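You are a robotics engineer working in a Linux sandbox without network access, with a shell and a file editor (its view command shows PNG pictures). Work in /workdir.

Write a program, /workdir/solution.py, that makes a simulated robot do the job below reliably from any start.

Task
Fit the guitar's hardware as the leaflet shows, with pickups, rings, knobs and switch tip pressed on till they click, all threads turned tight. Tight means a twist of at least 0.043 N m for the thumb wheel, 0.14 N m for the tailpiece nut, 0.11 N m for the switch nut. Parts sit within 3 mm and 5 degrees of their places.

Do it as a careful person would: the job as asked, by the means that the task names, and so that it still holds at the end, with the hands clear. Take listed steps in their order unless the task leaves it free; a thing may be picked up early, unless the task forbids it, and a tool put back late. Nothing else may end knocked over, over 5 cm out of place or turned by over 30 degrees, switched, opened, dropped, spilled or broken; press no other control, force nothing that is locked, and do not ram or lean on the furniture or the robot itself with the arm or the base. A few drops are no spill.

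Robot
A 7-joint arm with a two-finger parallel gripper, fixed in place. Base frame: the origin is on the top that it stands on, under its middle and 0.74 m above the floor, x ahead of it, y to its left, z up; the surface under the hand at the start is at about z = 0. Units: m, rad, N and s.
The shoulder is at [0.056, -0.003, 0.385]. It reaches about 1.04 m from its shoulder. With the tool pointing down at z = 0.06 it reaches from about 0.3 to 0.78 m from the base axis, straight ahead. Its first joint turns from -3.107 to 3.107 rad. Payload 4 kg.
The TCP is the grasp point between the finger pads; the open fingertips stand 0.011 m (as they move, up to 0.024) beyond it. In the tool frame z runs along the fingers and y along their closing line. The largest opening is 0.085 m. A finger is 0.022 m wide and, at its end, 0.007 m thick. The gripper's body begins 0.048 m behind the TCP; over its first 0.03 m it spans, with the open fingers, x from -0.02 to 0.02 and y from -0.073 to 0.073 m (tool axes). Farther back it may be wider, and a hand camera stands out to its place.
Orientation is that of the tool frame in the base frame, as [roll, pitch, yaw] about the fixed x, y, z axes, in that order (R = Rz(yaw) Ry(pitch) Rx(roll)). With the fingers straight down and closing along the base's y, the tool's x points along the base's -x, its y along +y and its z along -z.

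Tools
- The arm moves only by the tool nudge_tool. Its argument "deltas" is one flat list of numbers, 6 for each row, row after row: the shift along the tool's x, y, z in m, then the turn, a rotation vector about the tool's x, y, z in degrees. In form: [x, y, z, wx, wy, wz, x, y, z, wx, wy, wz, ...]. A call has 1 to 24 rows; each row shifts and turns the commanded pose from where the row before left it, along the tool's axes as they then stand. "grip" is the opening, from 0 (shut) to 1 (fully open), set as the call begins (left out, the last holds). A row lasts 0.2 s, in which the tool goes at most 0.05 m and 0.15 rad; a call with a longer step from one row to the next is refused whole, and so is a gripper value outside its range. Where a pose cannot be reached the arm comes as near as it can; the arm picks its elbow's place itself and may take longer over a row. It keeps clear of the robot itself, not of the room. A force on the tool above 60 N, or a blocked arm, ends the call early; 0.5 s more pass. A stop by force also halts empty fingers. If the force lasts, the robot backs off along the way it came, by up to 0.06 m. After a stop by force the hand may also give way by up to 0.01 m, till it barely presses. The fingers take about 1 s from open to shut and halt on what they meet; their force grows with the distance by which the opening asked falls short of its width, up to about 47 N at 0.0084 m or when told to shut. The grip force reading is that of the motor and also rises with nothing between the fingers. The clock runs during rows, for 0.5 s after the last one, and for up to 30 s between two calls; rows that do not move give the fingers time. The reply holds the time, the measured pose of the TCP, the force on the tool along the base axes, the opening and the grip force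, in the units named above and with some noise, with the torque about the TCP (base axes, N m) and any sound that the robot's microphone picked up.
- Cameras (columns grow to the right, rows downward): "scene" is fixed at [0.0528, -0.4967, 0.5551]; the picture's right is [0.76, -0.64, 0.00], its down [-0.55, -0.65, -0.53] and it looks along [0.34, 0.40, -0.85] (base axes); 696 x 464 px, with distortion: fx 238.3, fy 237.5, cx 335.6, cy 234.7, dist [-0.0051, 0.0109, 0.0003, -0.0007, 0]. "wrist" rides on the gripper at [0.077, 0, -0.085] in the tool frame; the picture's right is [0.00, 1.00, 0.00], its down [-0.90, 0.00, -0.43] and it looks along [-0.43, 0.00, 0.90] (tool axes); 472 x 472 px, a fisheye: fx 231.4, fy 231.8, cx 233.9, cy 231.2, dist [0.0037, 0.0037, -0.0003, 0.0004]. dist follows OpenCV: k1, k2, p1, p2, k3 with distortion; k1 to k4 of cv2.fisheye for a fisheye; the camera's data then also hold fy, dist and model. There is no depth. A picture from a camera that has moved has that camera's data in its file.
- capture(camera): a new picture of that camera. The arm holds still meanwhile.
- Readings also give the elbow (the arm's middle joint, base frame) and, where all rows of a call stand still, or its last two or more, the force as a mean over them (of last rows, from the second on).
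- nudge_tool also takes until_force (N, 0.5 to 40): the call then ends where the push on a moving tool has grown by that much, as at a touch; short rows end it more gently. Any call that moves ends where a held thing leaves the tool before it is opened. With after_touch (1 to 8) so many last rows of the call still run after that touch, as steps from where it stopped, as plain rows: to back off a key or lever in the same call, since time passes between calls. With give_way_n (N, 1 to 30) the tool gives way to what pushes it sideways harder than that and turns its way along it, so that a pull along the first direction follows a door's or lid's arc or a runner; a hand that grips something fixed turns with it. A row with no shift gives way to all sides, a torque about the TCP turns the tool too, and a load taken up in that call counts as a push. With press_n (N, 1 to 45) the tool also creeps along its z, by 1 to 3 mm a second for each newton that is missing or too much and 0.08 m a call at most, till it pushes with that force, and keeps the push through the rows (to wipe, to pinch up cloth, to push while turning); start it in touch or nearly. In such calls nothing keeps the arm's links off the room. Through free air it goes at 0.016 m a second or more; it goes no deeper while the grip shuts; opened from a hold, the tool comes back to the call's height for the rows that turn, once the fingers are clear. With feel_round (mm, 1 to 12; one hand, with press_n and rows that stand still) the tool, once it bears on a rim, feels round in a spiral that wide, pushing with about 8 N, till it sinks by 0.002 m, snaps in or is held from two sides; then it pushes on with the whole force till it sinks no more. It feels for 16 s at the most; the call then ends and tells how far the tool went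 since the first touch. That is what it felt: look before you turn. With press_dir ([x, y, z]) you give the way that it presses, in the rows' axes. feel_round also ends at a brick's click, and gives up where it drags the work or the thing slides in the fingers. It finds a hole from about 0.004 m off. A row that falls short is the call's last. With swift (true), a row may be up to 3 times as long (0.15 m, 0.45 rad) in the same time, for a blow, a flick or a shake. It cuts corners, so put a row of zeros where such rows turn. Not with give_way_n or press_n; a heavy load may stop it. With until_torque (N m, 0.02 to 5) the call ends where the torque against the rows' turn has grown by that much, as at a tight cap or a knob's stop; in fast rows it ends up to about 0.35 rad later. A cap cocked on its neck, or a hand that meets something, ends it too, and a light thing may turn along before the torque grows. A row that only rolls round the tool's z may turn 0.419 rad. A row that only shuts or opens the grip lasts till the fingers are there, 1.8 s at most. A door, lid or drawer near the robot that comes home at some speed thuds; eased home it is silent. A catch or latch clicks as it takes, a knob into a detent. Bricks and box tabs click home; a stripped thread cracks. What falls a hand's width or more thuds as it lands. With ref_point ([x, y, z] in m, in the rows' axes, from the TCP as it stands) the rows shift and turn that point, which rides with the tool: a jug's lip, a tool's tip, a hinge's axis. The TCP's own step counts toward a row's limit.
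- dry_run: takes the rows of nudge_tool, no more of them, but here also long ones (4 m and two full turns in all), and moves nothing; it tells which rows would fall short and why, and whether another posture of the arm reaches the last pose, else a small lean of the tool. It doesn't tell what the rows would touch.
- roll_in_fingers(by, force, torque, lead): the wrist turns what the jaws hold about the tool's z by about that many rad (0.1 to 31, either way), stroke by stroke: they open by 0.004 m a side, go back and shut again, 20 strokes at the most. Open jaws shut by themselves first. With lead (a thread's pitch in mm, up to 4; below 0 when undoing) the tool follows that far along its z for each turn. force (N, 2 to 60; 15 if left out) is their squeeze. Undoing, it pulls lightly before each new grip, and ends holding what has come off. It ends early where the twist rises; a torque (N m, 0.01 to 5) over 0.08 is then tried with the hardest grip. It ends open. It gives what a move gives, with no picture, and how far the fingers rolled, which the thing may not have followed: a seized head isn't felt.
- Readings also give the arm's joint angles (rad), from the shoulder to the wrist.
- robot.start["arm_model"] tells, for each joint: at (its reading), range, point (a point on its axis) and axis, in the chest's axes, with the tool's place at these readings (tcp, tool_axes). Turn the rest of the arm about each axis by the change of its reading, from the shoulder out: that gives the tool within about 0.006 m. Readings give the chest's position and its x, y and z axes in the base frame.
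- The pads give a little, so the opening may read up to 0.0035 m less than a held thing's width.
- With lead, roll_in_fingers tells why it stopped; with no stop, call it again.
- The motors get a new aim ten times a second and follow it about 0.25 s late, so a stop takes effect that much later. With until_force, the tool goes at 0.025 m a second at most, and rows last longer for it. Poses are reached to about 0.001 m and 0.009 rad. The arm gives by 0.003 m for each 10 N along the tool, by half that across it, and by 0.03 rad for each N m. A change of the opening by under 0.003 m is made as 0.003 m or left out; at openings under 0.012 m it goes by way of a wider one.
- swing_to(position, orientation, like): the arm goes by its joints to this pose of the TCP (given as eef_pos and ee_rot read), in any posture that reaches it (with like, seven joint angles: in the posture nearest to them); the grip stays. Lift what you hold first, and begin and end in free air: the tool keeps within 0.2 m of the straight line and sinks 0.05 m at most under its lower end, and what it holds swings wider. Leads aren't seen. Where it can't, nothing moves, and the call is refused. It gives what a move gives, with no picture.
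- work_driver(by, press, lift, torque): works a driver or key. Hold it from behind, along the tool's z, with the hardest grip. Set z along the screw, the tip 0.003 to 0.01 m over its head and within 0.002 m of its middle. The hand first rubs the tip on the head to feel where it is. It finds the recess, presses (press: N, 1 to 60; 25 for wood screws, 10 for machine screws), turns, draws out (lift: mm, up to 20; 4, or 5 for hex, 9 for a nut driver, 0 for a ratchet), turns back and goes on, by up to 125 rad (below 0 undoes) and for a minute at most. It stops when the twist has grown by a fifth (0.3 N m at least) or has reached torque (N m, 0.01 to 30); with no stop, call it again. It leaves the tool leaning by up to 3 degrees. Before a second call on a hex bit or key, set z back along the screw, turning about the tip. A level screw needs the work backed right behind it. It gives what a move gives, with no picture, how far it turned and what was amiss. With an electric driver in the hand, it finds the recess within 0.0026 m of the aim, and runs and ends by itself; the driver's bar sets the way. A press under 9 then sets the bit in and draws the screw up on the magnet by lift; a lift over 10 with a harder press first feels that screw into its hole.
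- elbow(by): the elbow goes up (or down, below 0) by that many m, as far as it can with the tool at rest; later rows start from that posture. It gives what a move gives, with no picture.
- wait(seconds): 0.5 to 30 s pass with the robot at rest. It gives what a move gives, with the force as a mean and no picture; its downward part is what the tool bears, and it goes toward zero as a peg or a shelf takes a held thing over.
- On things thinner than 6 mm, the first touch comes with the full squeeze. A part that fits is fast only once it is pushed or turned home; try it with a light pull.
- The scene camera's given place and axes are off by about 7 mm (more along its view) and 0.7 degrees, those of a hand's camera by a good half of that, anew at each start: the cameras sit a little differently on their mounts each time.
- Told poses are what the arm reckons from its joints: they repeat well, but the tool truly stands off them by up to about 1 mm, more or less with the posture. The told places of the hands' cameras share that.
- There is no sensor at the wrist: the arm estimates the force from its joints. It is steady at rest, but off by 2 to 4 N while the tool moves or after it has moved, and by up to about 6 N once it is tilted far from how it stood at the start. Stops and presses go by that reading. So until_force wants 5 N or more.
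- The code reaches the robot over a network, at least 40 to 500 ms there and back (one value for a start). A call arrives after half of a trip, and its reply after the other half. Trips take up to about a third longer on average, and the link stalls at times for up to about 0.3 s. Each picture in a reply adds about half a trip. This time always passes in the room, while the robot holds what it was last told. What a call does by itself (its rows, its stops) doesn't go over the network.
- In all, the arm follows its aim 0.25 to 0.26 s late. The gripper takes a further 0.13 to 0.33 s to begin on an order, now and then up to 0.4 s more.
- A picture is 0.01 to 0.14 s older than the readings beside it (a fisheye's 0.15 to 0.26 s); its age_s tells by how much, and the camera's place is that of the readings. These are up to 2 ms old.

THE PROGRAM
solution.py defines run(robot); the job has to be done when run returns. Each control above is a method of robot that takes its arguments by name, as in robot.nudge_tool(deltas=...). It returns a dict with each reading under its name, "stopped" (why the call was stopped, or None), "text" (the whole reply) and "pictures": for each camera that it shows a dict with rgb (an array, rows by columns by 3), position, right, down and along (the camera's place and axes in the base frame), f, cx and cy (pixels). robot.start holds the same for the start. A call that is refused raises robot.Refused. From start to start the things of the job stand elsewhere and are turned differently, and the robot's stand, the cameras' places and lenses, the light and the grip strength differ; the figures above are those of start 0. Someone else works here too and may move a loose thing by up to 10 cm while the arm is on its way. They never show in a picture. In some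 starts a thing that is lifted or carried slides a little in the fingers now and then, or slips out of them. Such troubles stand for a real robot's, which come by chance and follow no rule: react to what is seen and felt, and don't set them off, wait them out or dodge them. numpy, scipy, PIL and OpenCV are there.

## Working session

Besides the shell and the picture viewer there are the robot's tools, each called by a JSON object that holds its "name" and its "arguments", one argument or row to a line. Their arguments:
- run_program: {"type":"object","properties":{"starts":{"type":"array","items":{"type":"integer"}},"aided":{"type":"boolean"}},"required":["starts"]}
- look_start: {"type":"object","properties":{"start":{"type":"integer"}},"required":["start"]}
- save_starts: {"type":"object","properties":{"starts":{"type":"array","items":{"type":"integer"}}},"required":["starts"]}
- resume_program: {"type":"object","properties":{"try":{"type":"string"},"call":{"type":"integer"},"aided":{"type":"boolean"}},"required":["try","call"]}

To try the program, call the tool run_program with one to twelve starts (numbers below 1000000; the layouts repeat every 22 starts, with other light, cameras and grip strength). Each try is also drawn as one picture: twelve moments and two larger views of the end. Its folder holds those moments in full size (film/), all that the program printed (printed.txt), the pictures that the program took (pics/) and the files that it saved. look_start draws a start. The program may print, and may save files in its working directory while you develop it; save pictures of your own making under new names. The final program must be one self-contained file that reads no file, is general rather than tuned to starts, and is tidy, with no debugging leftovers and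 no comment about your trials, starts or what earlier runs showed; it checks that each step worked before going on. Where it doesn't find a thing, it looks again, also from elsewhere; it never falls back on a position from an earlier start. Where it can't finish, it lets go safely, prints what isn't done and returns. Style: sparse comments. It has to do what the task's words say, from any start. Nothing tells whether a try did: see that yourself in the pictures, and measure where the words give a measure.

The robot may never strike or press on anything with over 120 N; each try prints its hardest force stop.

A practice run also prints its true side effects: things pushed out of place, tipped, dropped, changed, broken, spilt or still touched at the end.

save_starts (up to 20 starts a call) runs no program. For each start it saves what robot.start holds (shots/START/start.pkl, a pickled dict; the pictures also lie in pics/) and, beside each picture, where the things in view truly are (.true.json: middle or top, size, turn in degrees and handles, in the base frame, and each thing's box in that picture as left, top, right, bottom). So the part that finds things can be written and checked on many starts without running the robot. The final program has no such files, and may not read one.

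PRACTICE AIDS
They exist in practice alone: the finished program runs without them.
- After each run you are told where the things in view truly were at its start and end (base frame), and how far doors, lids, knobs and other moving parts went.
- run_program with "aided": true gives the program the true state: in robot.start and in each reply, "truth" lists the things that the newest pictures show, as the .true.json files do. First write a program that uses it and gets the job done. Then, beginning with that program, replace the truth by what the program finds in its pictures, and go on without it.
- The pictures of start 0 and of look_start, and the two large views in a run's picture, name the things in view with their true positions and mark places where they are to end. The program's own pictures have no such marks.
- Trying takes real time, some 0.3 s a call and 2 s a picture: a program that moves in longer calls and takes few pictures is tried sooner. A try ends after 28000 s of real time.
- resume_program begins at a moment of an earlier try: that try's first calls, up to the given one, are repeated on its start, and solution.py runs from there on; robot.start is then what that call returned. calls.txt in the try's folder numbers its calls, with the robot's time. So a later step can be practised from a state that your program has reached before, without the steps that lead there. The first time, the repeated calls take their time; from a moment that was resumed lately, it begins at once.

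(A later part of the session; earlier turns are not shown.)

```bash
cd /workdir && awk '$1>=1108 && $1<=1214' runs/026_start7/trace.txt | grep -v "settle\|travel" | cut -c1-250 | sed 's/fasten>//; s/nudge //'; grep -h "^\[110\|^\[1108" runs/026_start7/log.txt
```

```text
1108 capture 113
1110 2429 put_on>move 2  [307.   16.8 106.5] [-169.4   15.6] F [-0.7 -0.3  2.7] w 47.2 18N ['stops so far: 1, the hardest at 286 N']
1112 2433 put_on>lower>move 8 {'until_force': 6} [307.5  16.5  70.6] [-169.5   15.3] F [1.5 0.3 3. ] w 47.2 17N ['stops so far: 1, the hardest at 286 N']
1113 2434 put_on>release>grip 1 {'grip': 0.6235294117647059} [306.8  16.5  70. ] [-169.5   15.3] F [-1.  -0.2  2. ] w 53.2 0N ['stops so far: 1, the hardest at 286 N']
1114 2436 put_on>release>lift 5  [307.5  16.3 105.2] [-169.5   15.3] F [-1.3  0.1 -0.6] w 53.2 0N ['stops so far: 1, the hardest at 286 N']
1115 2437 touch>grip 1 {'grip': 0.48823529411764705} [307.5  16.3 105. ] [-169.5   15.3] F [-1.2  0.  -0.7] w 41.2 0N ['stops so far: 1, the hardest at 286 N']
1120 2444 touch>lower>move 11 {'until_force': 6} [303.1  15.4  74.9] [-169.6   10.3] F [-2.1  0.   2.5] w 41.2 0N ['stops so far: 1, the hardest at 286 N', 'stopped in row 11: the force on the tool changed by as much as was asked; the co
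1121 2446 press>push 4 {'press_n': 15} [303.   15.2  74.1] [-169.7   10.2] F [-3.2 -0.5 15.3] w 41.6 2N ['stops so far: 1, the hardest at 286 N']
1122 2447 press>push 4 {'press_n': 25} [302.9  15.1  73.8] [-169.7   10. ] F [-4.  -0.5 26.9] w 42.4 6N ['stops so far: 1, the hardest at 286 N']
1123 2449 press>push 4 {'press_n': 35} [302.9  15.5  74. ] [-169.6    9.7] F [-4.1  0.  34.5] w 41.2 10N ['stops so far: 1, the hardest at 286 N']
1124 2450 press>push 4 {'press_n': 45} [302.9  15.5  73.9] [-169.6    9.5] F [-5.  -0.9 46.1] w 41.6 10N ['stops so far: 1, the hardest at 286 N']
1125 2451 press 2  [302.9  15.5  73.9] [-169.6    9.5] F [-5.1 -0.7 46.1] w 41.6 10N ['stops so far: 1, the hardest at 286 N']
1126 2452 press 2  [302.8  15.5  73.8] [-169.6    9.5] F [-5.2 -0.8 49. ] w 41.6 11N ['stops so far: 1, the hardest at 286 N']
1127 2454 press 2  [302.8  15.5  73.8] [-169.6    9.5] F [-5.5 -0.8 51.8] w 42.0 12N ['stops so far: 1, the hardest at 286 N']
1128 2455 lift 3  [302.9  15.6  74.9] [-169.6   10.4] F [-2.  -0.2  0.6] w 41.6 0N ['stops so far: 1, the hardest at 286 N', 'stopped in row 3: the held thing left the tool; the commanded pose is now the measured one']
1129 2456 touch>grip 1 {'grip': 0.48823529411764705} [303.   15.6  75.1] [-169.6   10.4] F [-1.8 -0.3  0.6] w 41.6 0N ['stops so far: 1, the hardest at 286 N']
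1134 2462 touch>lower>move 5 {'until_force': 6} [303.5  15.5  74.8] [-169.6   10.4] F [-1.4  0.   2.9] w 41.6 1N ['stops so far: 1, the hardest at 286 N', 'stopped in row 5: the force on the tool changed by as much as was asked; the comm
1135 2464 lift 4  [302.9  15.5 105.2] [-169.6   10.3] F [-0.6  0.3 -1. ] w 41.6 0N ['stops so far: 1, the hardest at 286 N']
1136 2465 recover>grip 1 {'grip': 0.5835294117647059} [302.9  15.5 104.9] [-169.6   10.4] F [-0.5  0.3 -1. ] w 49.6 0N ['stops so far: 1, the hardest at 286 N']
1137 2467 recover>lift 5  [303.4  15.4 144.9] [-169.6   10.3] F [-1.6 -0.5 -1.1] w 49.6 0N ['stops so far: 1, the hardest at 286 N']
1138 2468 touch>grip 1 {'grip': 0.48823529411764705} [303.4  15.3 144.7] [-169.6   10.4] F [-1.5 -0.4 -1.1] w 41.6 0N ['stops so far: 1, the hardest at 286 N']
1142 2474 touch>lower>move 11 {'until_force': 6} [303.1  15.4  74.9] [-169.6   10.4] F [-0.9 -0.1  3. ] w 41.6 0N ['stops so far: 1, the hardest at 286 N', 'stopped in row 10: the force on the tool changed by as much as was asked; the co
1143 2476 press>push 4 {'press_n': 15} [303.1  15.2  74. ] [-169.6   10.2] F [-2.2 -0.4 16.6] w 42.4 2N ['stops so far: 1, the hardest at 286 N']
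1144 2478 press>push 4 {'press_n': 25} [303.1  14.5  73.5] [-169.5    9.9] F [-2.3 -3.1 24.6] w 43.5 18N ['stops so far: 1, the hardest at 286 N']
1145 2479 press>push 4 {'press_n': 35} [303.1  14.5  73.4] [-169.5    9.8] F [-3.  -3.5 35.6] w 44.0 18N ['stops so far: 1, the hardest at 286 N']
1146 2481 press>push 4 {'press_n': 45} [303.1  14.2  73. ] [-169.5    9.6] F [-3.8 -4.3 46.6] w 44.4 18N ['stops so far: 1, the hardest at 286 N']
1147 2482 press 2  [303.1  14.3  73. ] [-169.5    9.6] F [-3.9 -4.  46.7] w 44.0 18N ['stops so far: 1, the hardest at 286 N']
1148 2483 press 2  [303.   14.2  72.9] [-169.5    9.6] F [-4.  -4.2 49.7] w 44.4 18N ['stops so far: 1, the hardest at 286 N']
1149 2484 press 2  [302.9  14.2  72.8] [-169.5    9.5] F [-4.3 -4.1 52.4] w 44.4 19N ['stops so far: 1, the hardest at 286 N']
1150 2486 lift 3  [303.6  14.2  75.2] [-169.7   10.1] F [-1.  -0.2 -0.1] w 41.2 12N ['stops so far: 1, the hardest at 286 N', 'stopped in row 3: the held thing left the tool; the commanded pose is now the measured one']
1151 2487 touch>grip 1 {'grip': 0.48823529411764705} [303.6  14.2  75.2] [-169.7   10.1] F [-0.9 -0.3 -0.4] w 41.6 12N ['stops so far: 1, the hardest at 286 N']
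1156 2494 touch>lower>move 5 {'until_force': 6} [303.6  15.4  75. ] [-169.6   10.2] F [-2.4  0.8  2.5] w 41.6 0N ['stops so far: 1, the hardest at 286 N', 'stopped in row 5: the force on the tool changed by as much as was asked; the comm
1157 2495 lift 4  [302.9  15.2 105. ] [-169.6   10.2] F [-2.2  0.  -1.2] w 41.6 0N ['stops so far: 1, the hardest at 286 N']
1158 2496 recover>grip 1 {'grip': 0.5835294117647059} [303.2  15.2 105.2] [-169.6   10.2] F [-2.   0.  -1.5] w 49.6 0N ['stops so far: 1, the hardest at 286 N']
1159 2498 recover>lift 5  [303.8  15.3 144.9] [-169.6   10.1] F [-1.5  0.   0.2] w 49.6 0N ['stops so far: 1, the hardest at 286 N']
1160 2499 touch>grip 1 {'grip': 0.48823529411764705} [303.5  15.3 145.1] [-169.6   10.2] F [-1.4  0.   0.4] w 41.6 0N ['stops so far: 1, the hardest at 286 N']
1164 2506 touch>lower>move 11 {'until_force': 6} [303.3  15.4  74.5] [-169.6   10.1] F [-1.2 -0.1  1.8] w 42.4 2N ['stops so far: 1, the hardest at 286 N', 'stopped in row 11: the force on the tool changed by as much as was asked; the co
1165 2507 press>push 4 {'press_n': 15} [303.3  15.   74. ] [-169.6   10. ] F [-1.9 -1.4 14.4] w 43.3 5N ['stops so far: 1, the hardest at 286 N']
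1166 2508 press>push 4 {'press_n': 25} [303.3  14.7  73.6] [-169.5   10.1] F [-2.6 -1.5 27.4] w 43.5 18N ['stops so far: 1, the hardest at 286 N']
1167 2510 press>push 4 {'press_n': 35} [303.3  14.7  73.5] [-169.5    9.9] F [-2.1 -1.5 35.4] w 43.5 18N ['stops so far: 1, the hardest at 286 N']
1168 2511 press>push 4 {'press_n': 45} [303.2  14.5  73.2] [-169.5    9.7] F [-2.6 -2.2 46.2] w 43.5 18N ['stops so far: 1, the hardest at 286 N']
1169 2512 press 2  [303.2  14.4  73.1] [-169.5    9.7] F [-2.7 -2.6 49. ] w 43.5 19N ['stops so far: 1, the hardest at 286 N']
1170 2514 press 2  [303.2  14.4  73.1] [-169.5    9.7] F [-2.7 -2.5 49.2] w 43.5 19N ['stops so far: 1, the hardest at 286 N']
1171 2515 press 2  [303.2  14.5  73. ] [-169.5    9.7] F [-2.8 -4.8 52.2] w 44.0 19N ['stops so far: 1, the hardest at 286 N']
1172 2517 lift 3  [303.7  14.8  75.3] [-169.7   10.3] F [-0.8 -0.3 -0.2] w 41.6 39N ['stops so far: 1, the hardest at 286 N', 'stopped in row 3: the held thing left the tool; the commanded pose is now the measured one']
1173 2518 touch>grip 1 {'grip': 0.48823529411764705} [303.7  14.9  75.3] [-169.7   10.3] F [-0.9  0.  -0.1] w 41.6 39N ['stops so far: 1, the hardest at 286 N']
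1178 2524 recover>grip 1 {'grip': 0.5835294117647059} [303.3  14.4  89.3] [-169.7    9.9] F [-0.9 -0.3  1.7] w 50.4 0N ['stops so far: 1, the hardest at 286 N']
1179 2526 recover>lift 5  [303.5  15.9 119.2] [-169.8   10.5] F [-2.3  0.6 -1.1] w 50.4 0N ['stops so far: 1, the hardest at 286 N']
1180 2527 touch>grip 1 {'grip': 0.48823529411764705} [303.5  15.8 118.9] [-169.8   10.5] F [-2.3  0.5 -1.2] w 41.2 0N ['stops so far: 1, the hardest at 286 N']
1186 2535 touch>lower>move 11 {'until_force': 6} [303.8  15.7  76.5] [-169.3   10. ] F [-1.4  0.5  2. ] w 41.6 0N ['stops so far: 1, the hardest at 286 N', 'stopped in row 11: the force on the tool changed by as much as was asked; the co
1187 2536 press>push 4 {'press_n': 15} [303.9  14.9  75. ] [-169.5    9.7] F [-1.   0.1 14. ] w 42.4 4N ['stops so far: 1, the hardest at 286 N']
1188 2538 press>push 4 {'press_n': 25} [304.1  15.1  74.6] [-169.4    9.6] F [-2.  -0.5 27.9] w 41.2 8N ['stops so far: 1, the hardest at 286 N']
1189 2539 press>push 4 {'press_n': 35} [304.1  15.1  74.3] [-169.4    9.5] F [-2.4 -1.4 34.4] w 41.6 11N ['stops so far: 1, the hardest at 286 N']
1190 2541 press>push 4 {'press_n': 45} [303.9  14.7  69.9] [-169.5    9. ] F [-1.6  3.3  6.4] w 42.8 7N ['stops so far: 1, the hardest at 286 N', 'stopped in row 4: the held thing left the tool; the commanded pose is now the measured one
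1191 2542 press 2  [304.   14.5  70. ] [-169.3    9.1] F [-1.8  3.4  9.7] w 42.8 18N ['stops so far: 1, the hardest at 286 N']
1192 2544 press 2  [304.   14.5  70. ] [-169.4    9.1] F [-2.5  3.6 11.7] w 42.8 17N ['stops so far: 1, the hardest at 286 N']
1193 2546 press 2  [304.4  14.7  69.8] [-169.6    8.6] F [-1.9  3.5  9.4] w 42.8 5N ['stops so far: 1, the hardest at 286 N', 'stopped in row 2: the held thing left the tool; the commanded pose is now the measured one']
1194 2547 lift 3  [304.5  12.3  86.5] [-169.9    8.8] F [-0.3  0.4 -1.3] w 41.2 0N ['stops so far: 1, the hardest at 286 N']
1195 2548 touch>grip 1 {'grip': 0.48823529411764705} [304.5  12.4  86.3] [-169.9    8.9] F [-0.4  0.4 -1.3] w 41.2 0N ['stops so far: 1, the hardest at 286 N']
1203 2558 touch>lower>move 6 {'until_force': 6} [302.6  16.6  71.1] [-169.2   10.8] F [-1.5  1.3  1.3] w 41.2 1N ['stops so far: 1, the hardest at 286 N', 'stopped in row 6: the force on the tool changed by as much as was asked; the comm
1204 2560 lift 4  [302.8  16.3 101.5] [-169.2   10.8] F [-1.   1.  -0.9] w 41.2 0N ['stops so far: 1, the hardest at 286 N']
1205 2561 recover>grip 1 {'grip': 0.5788235294117647} [302.9  16.3 101.4] [-169.2   10.8] F [-1.1  1.  -0.9] w 49.1 0N ['stops so far: 1, the hardest at 286 N']
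1206 2562 recover>lift 5  [303.4  16.4 141.8] [-169.2   10.7] F [-1.9 -0.2 -0.9] w 49.1 0N ['stops so far: 1, the hardest at 286 N']
1207 2564 touch>grip 1 {'grip': 0.48823529411764705} [302.5  16.7 141.7] [-169.3   10.8] F [-1.9 -0.4 -0.7] w 41.2 0N ['stops so far: 1, the hardest at 286 N']
1211 2570 touch>lower>move 11 {'until_force': 6} [303.1  15.7  71.4] [-169.7   10.3] F [-1.3 -0.2  6.6] w 42.4 5N ['stops so far: 1, the hardest at 286 N']
1212 2572 recover>grip 1 {'grip': 0.5929411764705882} [303.1  15.7  71.3] [-169.7   10.3] F [-1.2  0.2  1.7] w 50.4 0N ['stops so far: 1, the hardest at 286 N']
1213 2574 recover>lift 5  [302.6  15.4 110.5] [-169.7   10.2] F [-1.8  0.3 -1.6] w 50.4 0N ['stops so far: 1, the hardest at 286 N']
1214 2575 recover>search>grip 1 {'grip': 1.0} [302.6  15.4 110.3] [-169.7   10.3] F [-1.8  0.3 -1.6] w 85.3 0N ['stops so far: 1, the hardest at 286 N']
[1108 2425s] held err [ 0.6  0.6 -0.7] dyaw -1 tilt 167 exp tilt 15
```

```bash
cd /workdir && awk '$1>=1009 && $1<=1110' runs/026_start7/trace.txt | grep -v "look wait\|capture" | cut -c1-260 | sed "s/fasten>//; s/nudge //; s/look_round>look_from>travel>//" | grep -v "inspect>\|search>"; grep -n -m2 "stops so far" runs/026_start7/trace.txt | cut -c1-200
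```

```text
1010 2200 fetch>pick>grip 1 {'grip': 0.6823529411764706} [ 342.5 -233.1   84.9] [14.8 -0.1] F [-1.6 -0.1  1.1] w 58.4 0N ['stops so far: 1, the hardest at 286 N']
1011 2201 fetch>pick>travel>move 3  [ 341.4 -232.5  125.8] [14.8 -0.1] F [-1.2 -0.1 -1.5] w 58.4 0N ['stops so far: 1, the hardest at 286 N']
1012 2207 fetch>pick>travel>swing swing 0  [ 272.8 -304.9  125.2] [73.9 10.4] F [-1.2  0.5 -0.5] w 58.4 0N ['stops so far: 1, the hardest at 286 N']
1013 2208 fetch>pick>travel>move 3  [ 273.2 -305.2   81.6] [73.9 10.4] F [-1.6  0.2  0.4] w 58.4 0N ['stops so far: 1, the hardest at 286 N']
1016 2211 fetch>pick>move 3  [ 273.3 -305.    46.8] [73.9 10.4] F [-0.8  0.5  0.1] w 58.4 0N ['stops so far: 1, the hardest at 286 N']
1017 2212 fetch>pick>settle>move 3  [ 273.3 -305.3   39.3] [73.9 10.4] F [-0.9  0.2  1.1] w 58.4 0N ['stops so far: 1, the hardest at 286 N']
1018 2214 fetch>pick>lower>move 4 {'until_force': 6} [ 273.3 -305.    28.2] [73.9 10.4] F [-0.9  0.3  1.5] w 58.4 0N ['stops so far: 1, the hardest at 286 N']
1019 2215 fetch>pick>settle>move 3  [ 272.8 -304.5   26.6] [74.4 10.4] F [-0.9  0.2  0.6] w 58.4 0N ['stops so far: 1, the hardest at 286 N']
1020 2216 fetch>pick>settle>move 3  [ 272.7 -305.5   26.5] [74.3 10.4] F [-0.8  0.8  0.3] w 58.4 0N ['stops so far: 1, the hardest at 286 N']
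1021 2217 fetch>pick>settle>move 3  [ 272.9 -304.7   26.6] [73.9 10.2] F [-1.1  0.   0.2] w 58.4 0N ['stops so far: 1, the hardest at 286 N']
1022 2219 fetch>pick>grip 1 {'grip': 0.5117647058823529} [ 272.9 -304.7   26.7] [73.8 10.2] F [-1.2  0.2  0.5] w 47.2 18N ['stops so far: 1, the hardest at 286 N']
1023 2221 fetch>pick>move 5  [ 272.9 -304.2   51.5] [73.9 10.2] F [-1.4 -0.6 -1.5] w 47.2 0N ['stops so far: 1, the hardest at 286 N']
1024 2223 put_on>check_guitar>look_from>travel>move 4  [ 274.8 -305.4  125.5] [73.9 10.2] F [-1.  -0.4 -1.1] w 47.2 19N ['stops so far: 1, the hardest at 286 N']
1025 2225 put_on>check_guitar>look_from>travel>swing swing 0  [ 323.4 -185.7  170.6] [-232.3    5.9] F [-1.3  0.6  0.4] w 34.0 0N ['stops so far: 1, the hardest at 286 N', 'stopped: the held thing left the tool; the commanded pose is now the measured one']
1026 2226 recover>grip 1 {'grip': 0.49411764705882355} [ 322.7 -185.9  170.8] [-232.6    6. ] F [-1.1  0.4  0.3] w 43.5 0N ['stops so far: 1, the hardest at 286 N']
1027 2228 recover>lift 5  [ 323.  -186.3  211.1] [-232.6    5.9] F [-0.4 -0.2 -1.2] w 43.5 0N ['stops so far: 1, the hardest at 286 N']
1056 2311 fetch>pick>grip 1 {'grip': 0.6823529411764706} [ 307.8 -160.1   76.7] [20.6 -6.9] F [-0.9  0.8  0.6] w 58.4 0N ['stops so far: 1, the hardest at 286 N']
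1057 2312 fetch>pick>travel>move 3  [ 307.7 -160.5  125.7] [20.6 -6.9] F [-1.2  0.7 -0.5] w 58.4 0N ['stops so far: 1, the hardest at 286 N']
1058 2319 fetch>pick>travel>swing swing 0  [ 255.7 -236.9  125.6] [69.5 15.3] F [-2.1  0.5 -0.1] w 58.4 0N ['stops so far: 1, the hardest at 286 N']
1059 2320 fetch>pick>travel>move 3  [ 256.  -237.6   82.6] [69.6 15.5] F [-1.  -1.1  1.3] w 58.4 0N ['stops so far: 1, the hardest at 286 N']
1062 2323 recover>grip 1 {'grip': 0.7811764705882354} [ 255.9 -237.4   82.2] [69.5 15.5] F [-1.4 -1.   1.5] w 66.4 0N ['stops so far: 1, the hardest at 286 N']
1063 2324 recover>lift 5  [ 255.6 -237.8  122.6] [69.5 15.5] F [-0.4  0.7 -1.6] w 66.4 0N ['stops so far: 1, the hardest at 286 N']
1093 2398 fetch>pick>grip 1 {'grip': 0.6823529411764706} [ 308.1 -160.3   76.5] [20.8 -6.9] F [-1.5  1.3  1.3] w 58.4 0N ['stops so far: 1, the hardest at 286 N']
1094 2400 fetch>pick>travel>move 3  [ 307.5 -160.1  125.9] [20.7 -6.8] F [-0.2 -0.5 -0.8] w 58.4 0N ['stops so far: 1, the hardest at 286 N']
1095 2406 fetch>pick>travel>swing swing 0  [ 255.9 -236.8  125.3] [69.5 15.3] F [ 0.1  0.9 -1.4] w 58.4 0N ['stops so far: 1, the hardest at 286 N']
1096 2408 fetch>pick>travel>move 3  [ 255.6 -237.1   82.5] [69.5 15.6] F [-1.2  0.   1.8] w 58.4 0N ['stops so far: 1, the hardest at 286 N']
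1099 2410 fetch>pick>move 3  [ 255.8 -236.7   47.3] [69.5 15.6] F [-2.   1.1  2.5] w 58.4 0N ['stops so far: 1, the hardest at 286 N']
1100 2412 fetch>pick>settle>move 3  [ 256.1 -237.1   39.8] [69.5 15.5] F [-1.8  1.2  2.4] w 58.4 0N ['stops so far: 1, the hardest at 286 N']
1101 2413 fetch>pick>lower>move 4 {'until_force': 6} [ 256.1 -237.4   29.3] [69.5 15.5] F [-1.5  0.   2.4] w 58.4 0N ['stops so far: 1, the hardest at 286 N']
1102 2414 fetch>pick>settle>move 3  [ 255.9 -237.4   27.6] [69.6 15.3] F [-1.6  0.1  1.5] w 58.4 0N ['stops so far: 1, the hardest at 286 N']
1103 2416 fetch>pick>grip 1 {'grip': 0.5117647058823529} [ 255.  -237.4   27.8] [69.6 15.3] F [-1.  -0.2  1.6] w 47.2 18N ['stops so far: 1, the hardest at 286 N']
1104 2418 fetch>pick>move 5  [ 255.4 -237.2   52.1] [69.6 15.2] F [-0.6 -1.3 -1.5] w 47.2 17N ['stops so far: 1, the hardest at 286 N']
1105 2419 put_on>check_guitar>look_from>travel>move 4  [ 256.7 -238.1  125.5] [69.5 15.2] F [-1.3 -0.5 -1.5] w 47.2 18N ['stops so far: 1, the hardest at 286 N']
1106 2424 put_on>check_guitar>look_from>travel>swing swing 0  [289.8 -22.2 214.8] [-147.5    0.1] F [-1.2  0.   0.2] w 47.2 17N ['stops so far: 1, the hardest at 286 N']
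1109 2428 put_on>travel>swing swing 0  [307.1  16.4 124.9] [-169.5   15.6] F [-1.2  0.   2. ] w 47.2 17N ['stops so far: 1, the hardest at 286 N']
1110 2429 put_on>move 2  [307.   16.8 106.5] [-169.4   15.6] F [-0.7 -0.3  2.7] w 47.2 18N ['stops so far: 1, the hardest at 286 N']
780:779 1767 fasten>lift nudge 4  [353.9  75.8  88.4] [-180.4    5.1] F [-0.4 -0.5 -0.4] w 0.0 36N ['stops so far: 1, the hardest at 286 N', 'stopped in row 2: the force on the tool passed its limit a
781:780 1770 fetch>inspect>grip nudge 1 {'grip': 1.0} [352.6  76.3  87.1] [-180.2    4.7] F [-1.  -0.6  0.6] w 85.3 0N ['stops so far: 1, the hardest at 286 N']
```

```bash
cd /workdir && awk '$1>=766 && $1<=783' runs/026_start7/trace.txt | cut -c1-330; grep -n "register\|turn to" runs/026_start7/log.txt; echo; for s in 1:023 2:026 3:026 8:026 0:026; do grep "fasten>touch>lower" runs/${s#*:}_start${s%:*}/trace.txt | grep " w 0.0" | cut -c1-130 | head -12; done | awk 'NR%3==0'
```

```text
766 1748 put_on>travel>swing swing 0  [307.2  71.1 135. ] [-180.1   10.3] F [-2.6 -1.6  0.5] w 14.0 33N 
767 1749 put_on>move nudge 3  [306.9  70.7 107.2] [-180.1   10.3] F [-2.9 -0.5  1.3] w 14.0 33N 
768 1751 put_on>settle>move nudge 3  [306.8  70.9  96.3] [-180.1   10.3] F [-3.  -1.3  1.8] w 14.0 32N 
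769 1753 put_on>lower>move nudge 9 {'until_force': 6} [307.4  70.8  80.5] [-180.1   10.3] F [-3.7 -0.5  3.3] w 14.0 33N 
770 1755 put_on>release>grip nudge 1 {'grip': 0.23529411764705882} [307.3  70.8  79.5] [-180.1   10.3] F [-3.7 -0.5  1.6] w 20.0 0N 
771 1757 put_on>release>lift nudge 5  [306.5  70.6 115.2] [-180.    10.2] F [-2.   0.2 -1.4] w 20.0 0N 
772 1758 fasten>touch>grip nudge 1 {'grip': 0.0} [306.4  70.6 115.1] [-180.1   10.3] F [-2.   0.2 -1.4] w 0.0 36N 
773 1759 fasten>touch>travel>move nudge 1  [306.8  70.6 125. ] [-180.1   10.3] F [-1.4 -0.9 -1.4] w 0.0 36N 
774 1760 fasten>touch>travel>swing swing 0  [296.9  70.3 125.7] [-180.1   10.2] F [-0.4 -0.9  0.1] w 0.0 36N 
775 1761 fasten>touch>travel>move nudge 1  [296.5  70.4 114.7] [-180.1   10.4] F [-2.  -0.9  1.8] w 0.0 36N 
776 1762 fasten>touch>settle>move nudge 3  [296.4  70.3 106.5] [-180.1   10.3] F [-1.5 -1.1  1.5] w 0.0 36N 
777 1763 fasten>touch>settle>move nudge 3  [296.7  71.3 106.5] [-180.1   10.3] F [-1.9 -1.5  1.1] w 0.0 36N 
778 1766 fasten>touch>lower>move nudge 11 {'until_force': 6} [297.   71.7  90.1] [-180.1   10.3] F [-1.9 -0.9  1.4] w 0.0 36N ['stopped in row 11: the force on the tool changed by as much as was asked; the commanded pose now lies on the r']
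779 1767 fasten>lift nudge 4  [353.9  75.8  88.4] [-180.4    5.1] F [-0.4 -0.5 -0.4] w 0.0 36N ['stops so far: 1, the hardest at 286 N', 'stopped in row 2: the force on the tool passed its limit at 286 N (the readings are from after the stop); the ']
780 1770 fetch>inspect>grip nudge 1 {'grip': 1.0} [352.6  76.3  87.1] [-180.2    4.7] F [-1.  -0.6  0.6] w 85.3 0N ['stops so far: 1, the hardest at 286 N']
781 1771 fetch>inspect>look_round>look_from>travel>move nudge 2  [352.7  71.9 124.3] [-180.2    4.7] F [-2.  -0.1 -0.5] w 85.3 0N ['stops so far: 1, the hardest at 286 N']
782 1774 fetch>inspect>look_round>look_from>travel>swing swing 0  [311.5 223.1 125. ] [-103.4   -0.2] F [-0.9 -1.5 -0.6] w 85.3 0N ['stops so far: 1, the hardest at 286 N']
783 1775 fetch>inspect>look_round>look_from>travel>move nudge 2  [312.4 223.3  93.4] [-103.5   -0.2] F [-1.3 -0.3  1.3] w 85.3 0N ['stops so far: 1, the hardest at 286 N']
76:[973 2128s] turn to 10.3
77:[994 2171s] register [24.5  1.7 10.5]

641 1525 fasten>touch>lower>move nudge 8 {'until_force': 6} [257.  218.3  98.9] [-135.1    5.9] F [-1.  -0.7 -0.6] w 0.0 36N ['sto
446 961 fasten>touch>lower>move nudge 8 {'until_force': 6} [336.1 118.2  98.7] [-150.     5.7] F [ 0.5 -1.9 -0.3] w 0.0 34N ['stop
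672 1470 fasten>touch>lower>move nudge 8 {'until_force': 6} [256.8 119.3  99.3] [-150.1   10.3] F [ 0.8 -1.5 -0.9] w 0.0 34N ['sto
858 1861 fasten>touch>lower>move nudge 6 {'until_force': 6} [296.8 -79.5  80.8] [-179.8   10.1] F [ 1.7 -0.3 -1.4] w 0.0 35N ['sto
2155 4126 fasten>touch>lower>move nudge 9 {'until_force': 6} [ 375.7 -124.6  104.9] [-194.8    0.4] F [ 0.4 -1.4 -0.2] w 0.0 34N [
527 1282 fasten>touch>lower>move nudge 8 {'until_force': 6} [335.9 119.1  99.1] [-149.8    5.6] F [-2.5  0.3  2. ] w 0.0 34N ['sto
859 2196 fasten>touch>lower>move nudge 12 {'until_force': 6} [297.  -79.5  82. ] [-179.5   10.7] F [ 0.2 -0.1  0.7] w 0.0 32N ['st
965 2410 fasten>touch>lower>move nudge 6 {'until_force': 6} [296.7  17.3  80.9] [-179.6   10.4] F [-2.1  0.8  1.1] w 0.0 27N ['sto
1472 3542 fasten>touch>lower>move nudge 10 {'until_force': 6} [207.6   2.9  88.6] [-179.5   20.5] F [-1.5  0.7  1.1] w 0.0 34N ['s
445 937 fasten>touch>lower>move nudge 8 {'until_force': 6} [336.4  23.4  98.9] [-179.9    6.1] F [-0.4  0.   3.4] w 0.0 38N ['stop
759 1718 fasten>touch>lower>move nudge 12 {'until_force': 6} [ 294.5 -179.5   81. ] [-180.1    5.6] F [-0.2  1.   2.4] w 0.0 34N [
823 1826 fasten>touch>lower>move nudge 5 {'until_force': 6} [297.  -82.9  80.6] [-180.    10.4] F [0.5 0.6 3.2] w 0.0 37N ['stoppe
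1257 2652 fasten>touch>lower>move nudge 10 {'until_force': 6} [210.9 -94.8  88.2] [-210.3   15.3] F [1.  0.3 2.5] w 0.0 38N ['stop
465 1084 fasten>touch>lower>move nudge 8 {'until_force': 6} [345.1 172.1  97.9] [-150.   -0.] F [-1.   0.1 -1.2] w 0.0 37N ['stopp
793 1923 fasten>touch>lower>move nudge 11 {'until_force': 6} [297.8 120.   90.5] [-180.1   10.1] F [-2.1  0.5 -1.3] w 0.0 37N ['st
901 2091 fasten>touch>lower>move nudge 12 {'until_force': 6} [297.5  66.2  82.1] [-179.9   10.5] F [-3.8 -0.1  0.9] w 0.0 35N ['st
```

```bash
cd /workdir && ls && wc -l src/*.py dev/*.py
```

```text
dev
pics
runs
shots
solution.py
src
start0
tmp
    85 src/a_base.py
   150 src/b_arm.py
    82 src/c_view.py
   138 src/d_guitar.py
   120 src/e_parts.py
   123 src/f_room.py
   295 src/g_vision.py
   101 src/h_pilot.py
   107 src/i_scout.py
   377 src/j_fitter.py
    58 dev/ba.py
   102 dev/base.py
     5 dev/build.py
    43 dev/cam.py
    38 dev/ds.py
    25 dev/exp.py
    11 dev/layouts.py
    38 dev/posts.py
    13 dev/resume.py
    21 dev/rv.py
  1596 dev/sol.py
    58 dev/t_collect.py
    35 dev/t_lab.py
    96 dev/t_log.py
     1 dev/t_opt.py
    18 dev/t_x.py
  3736 total
```

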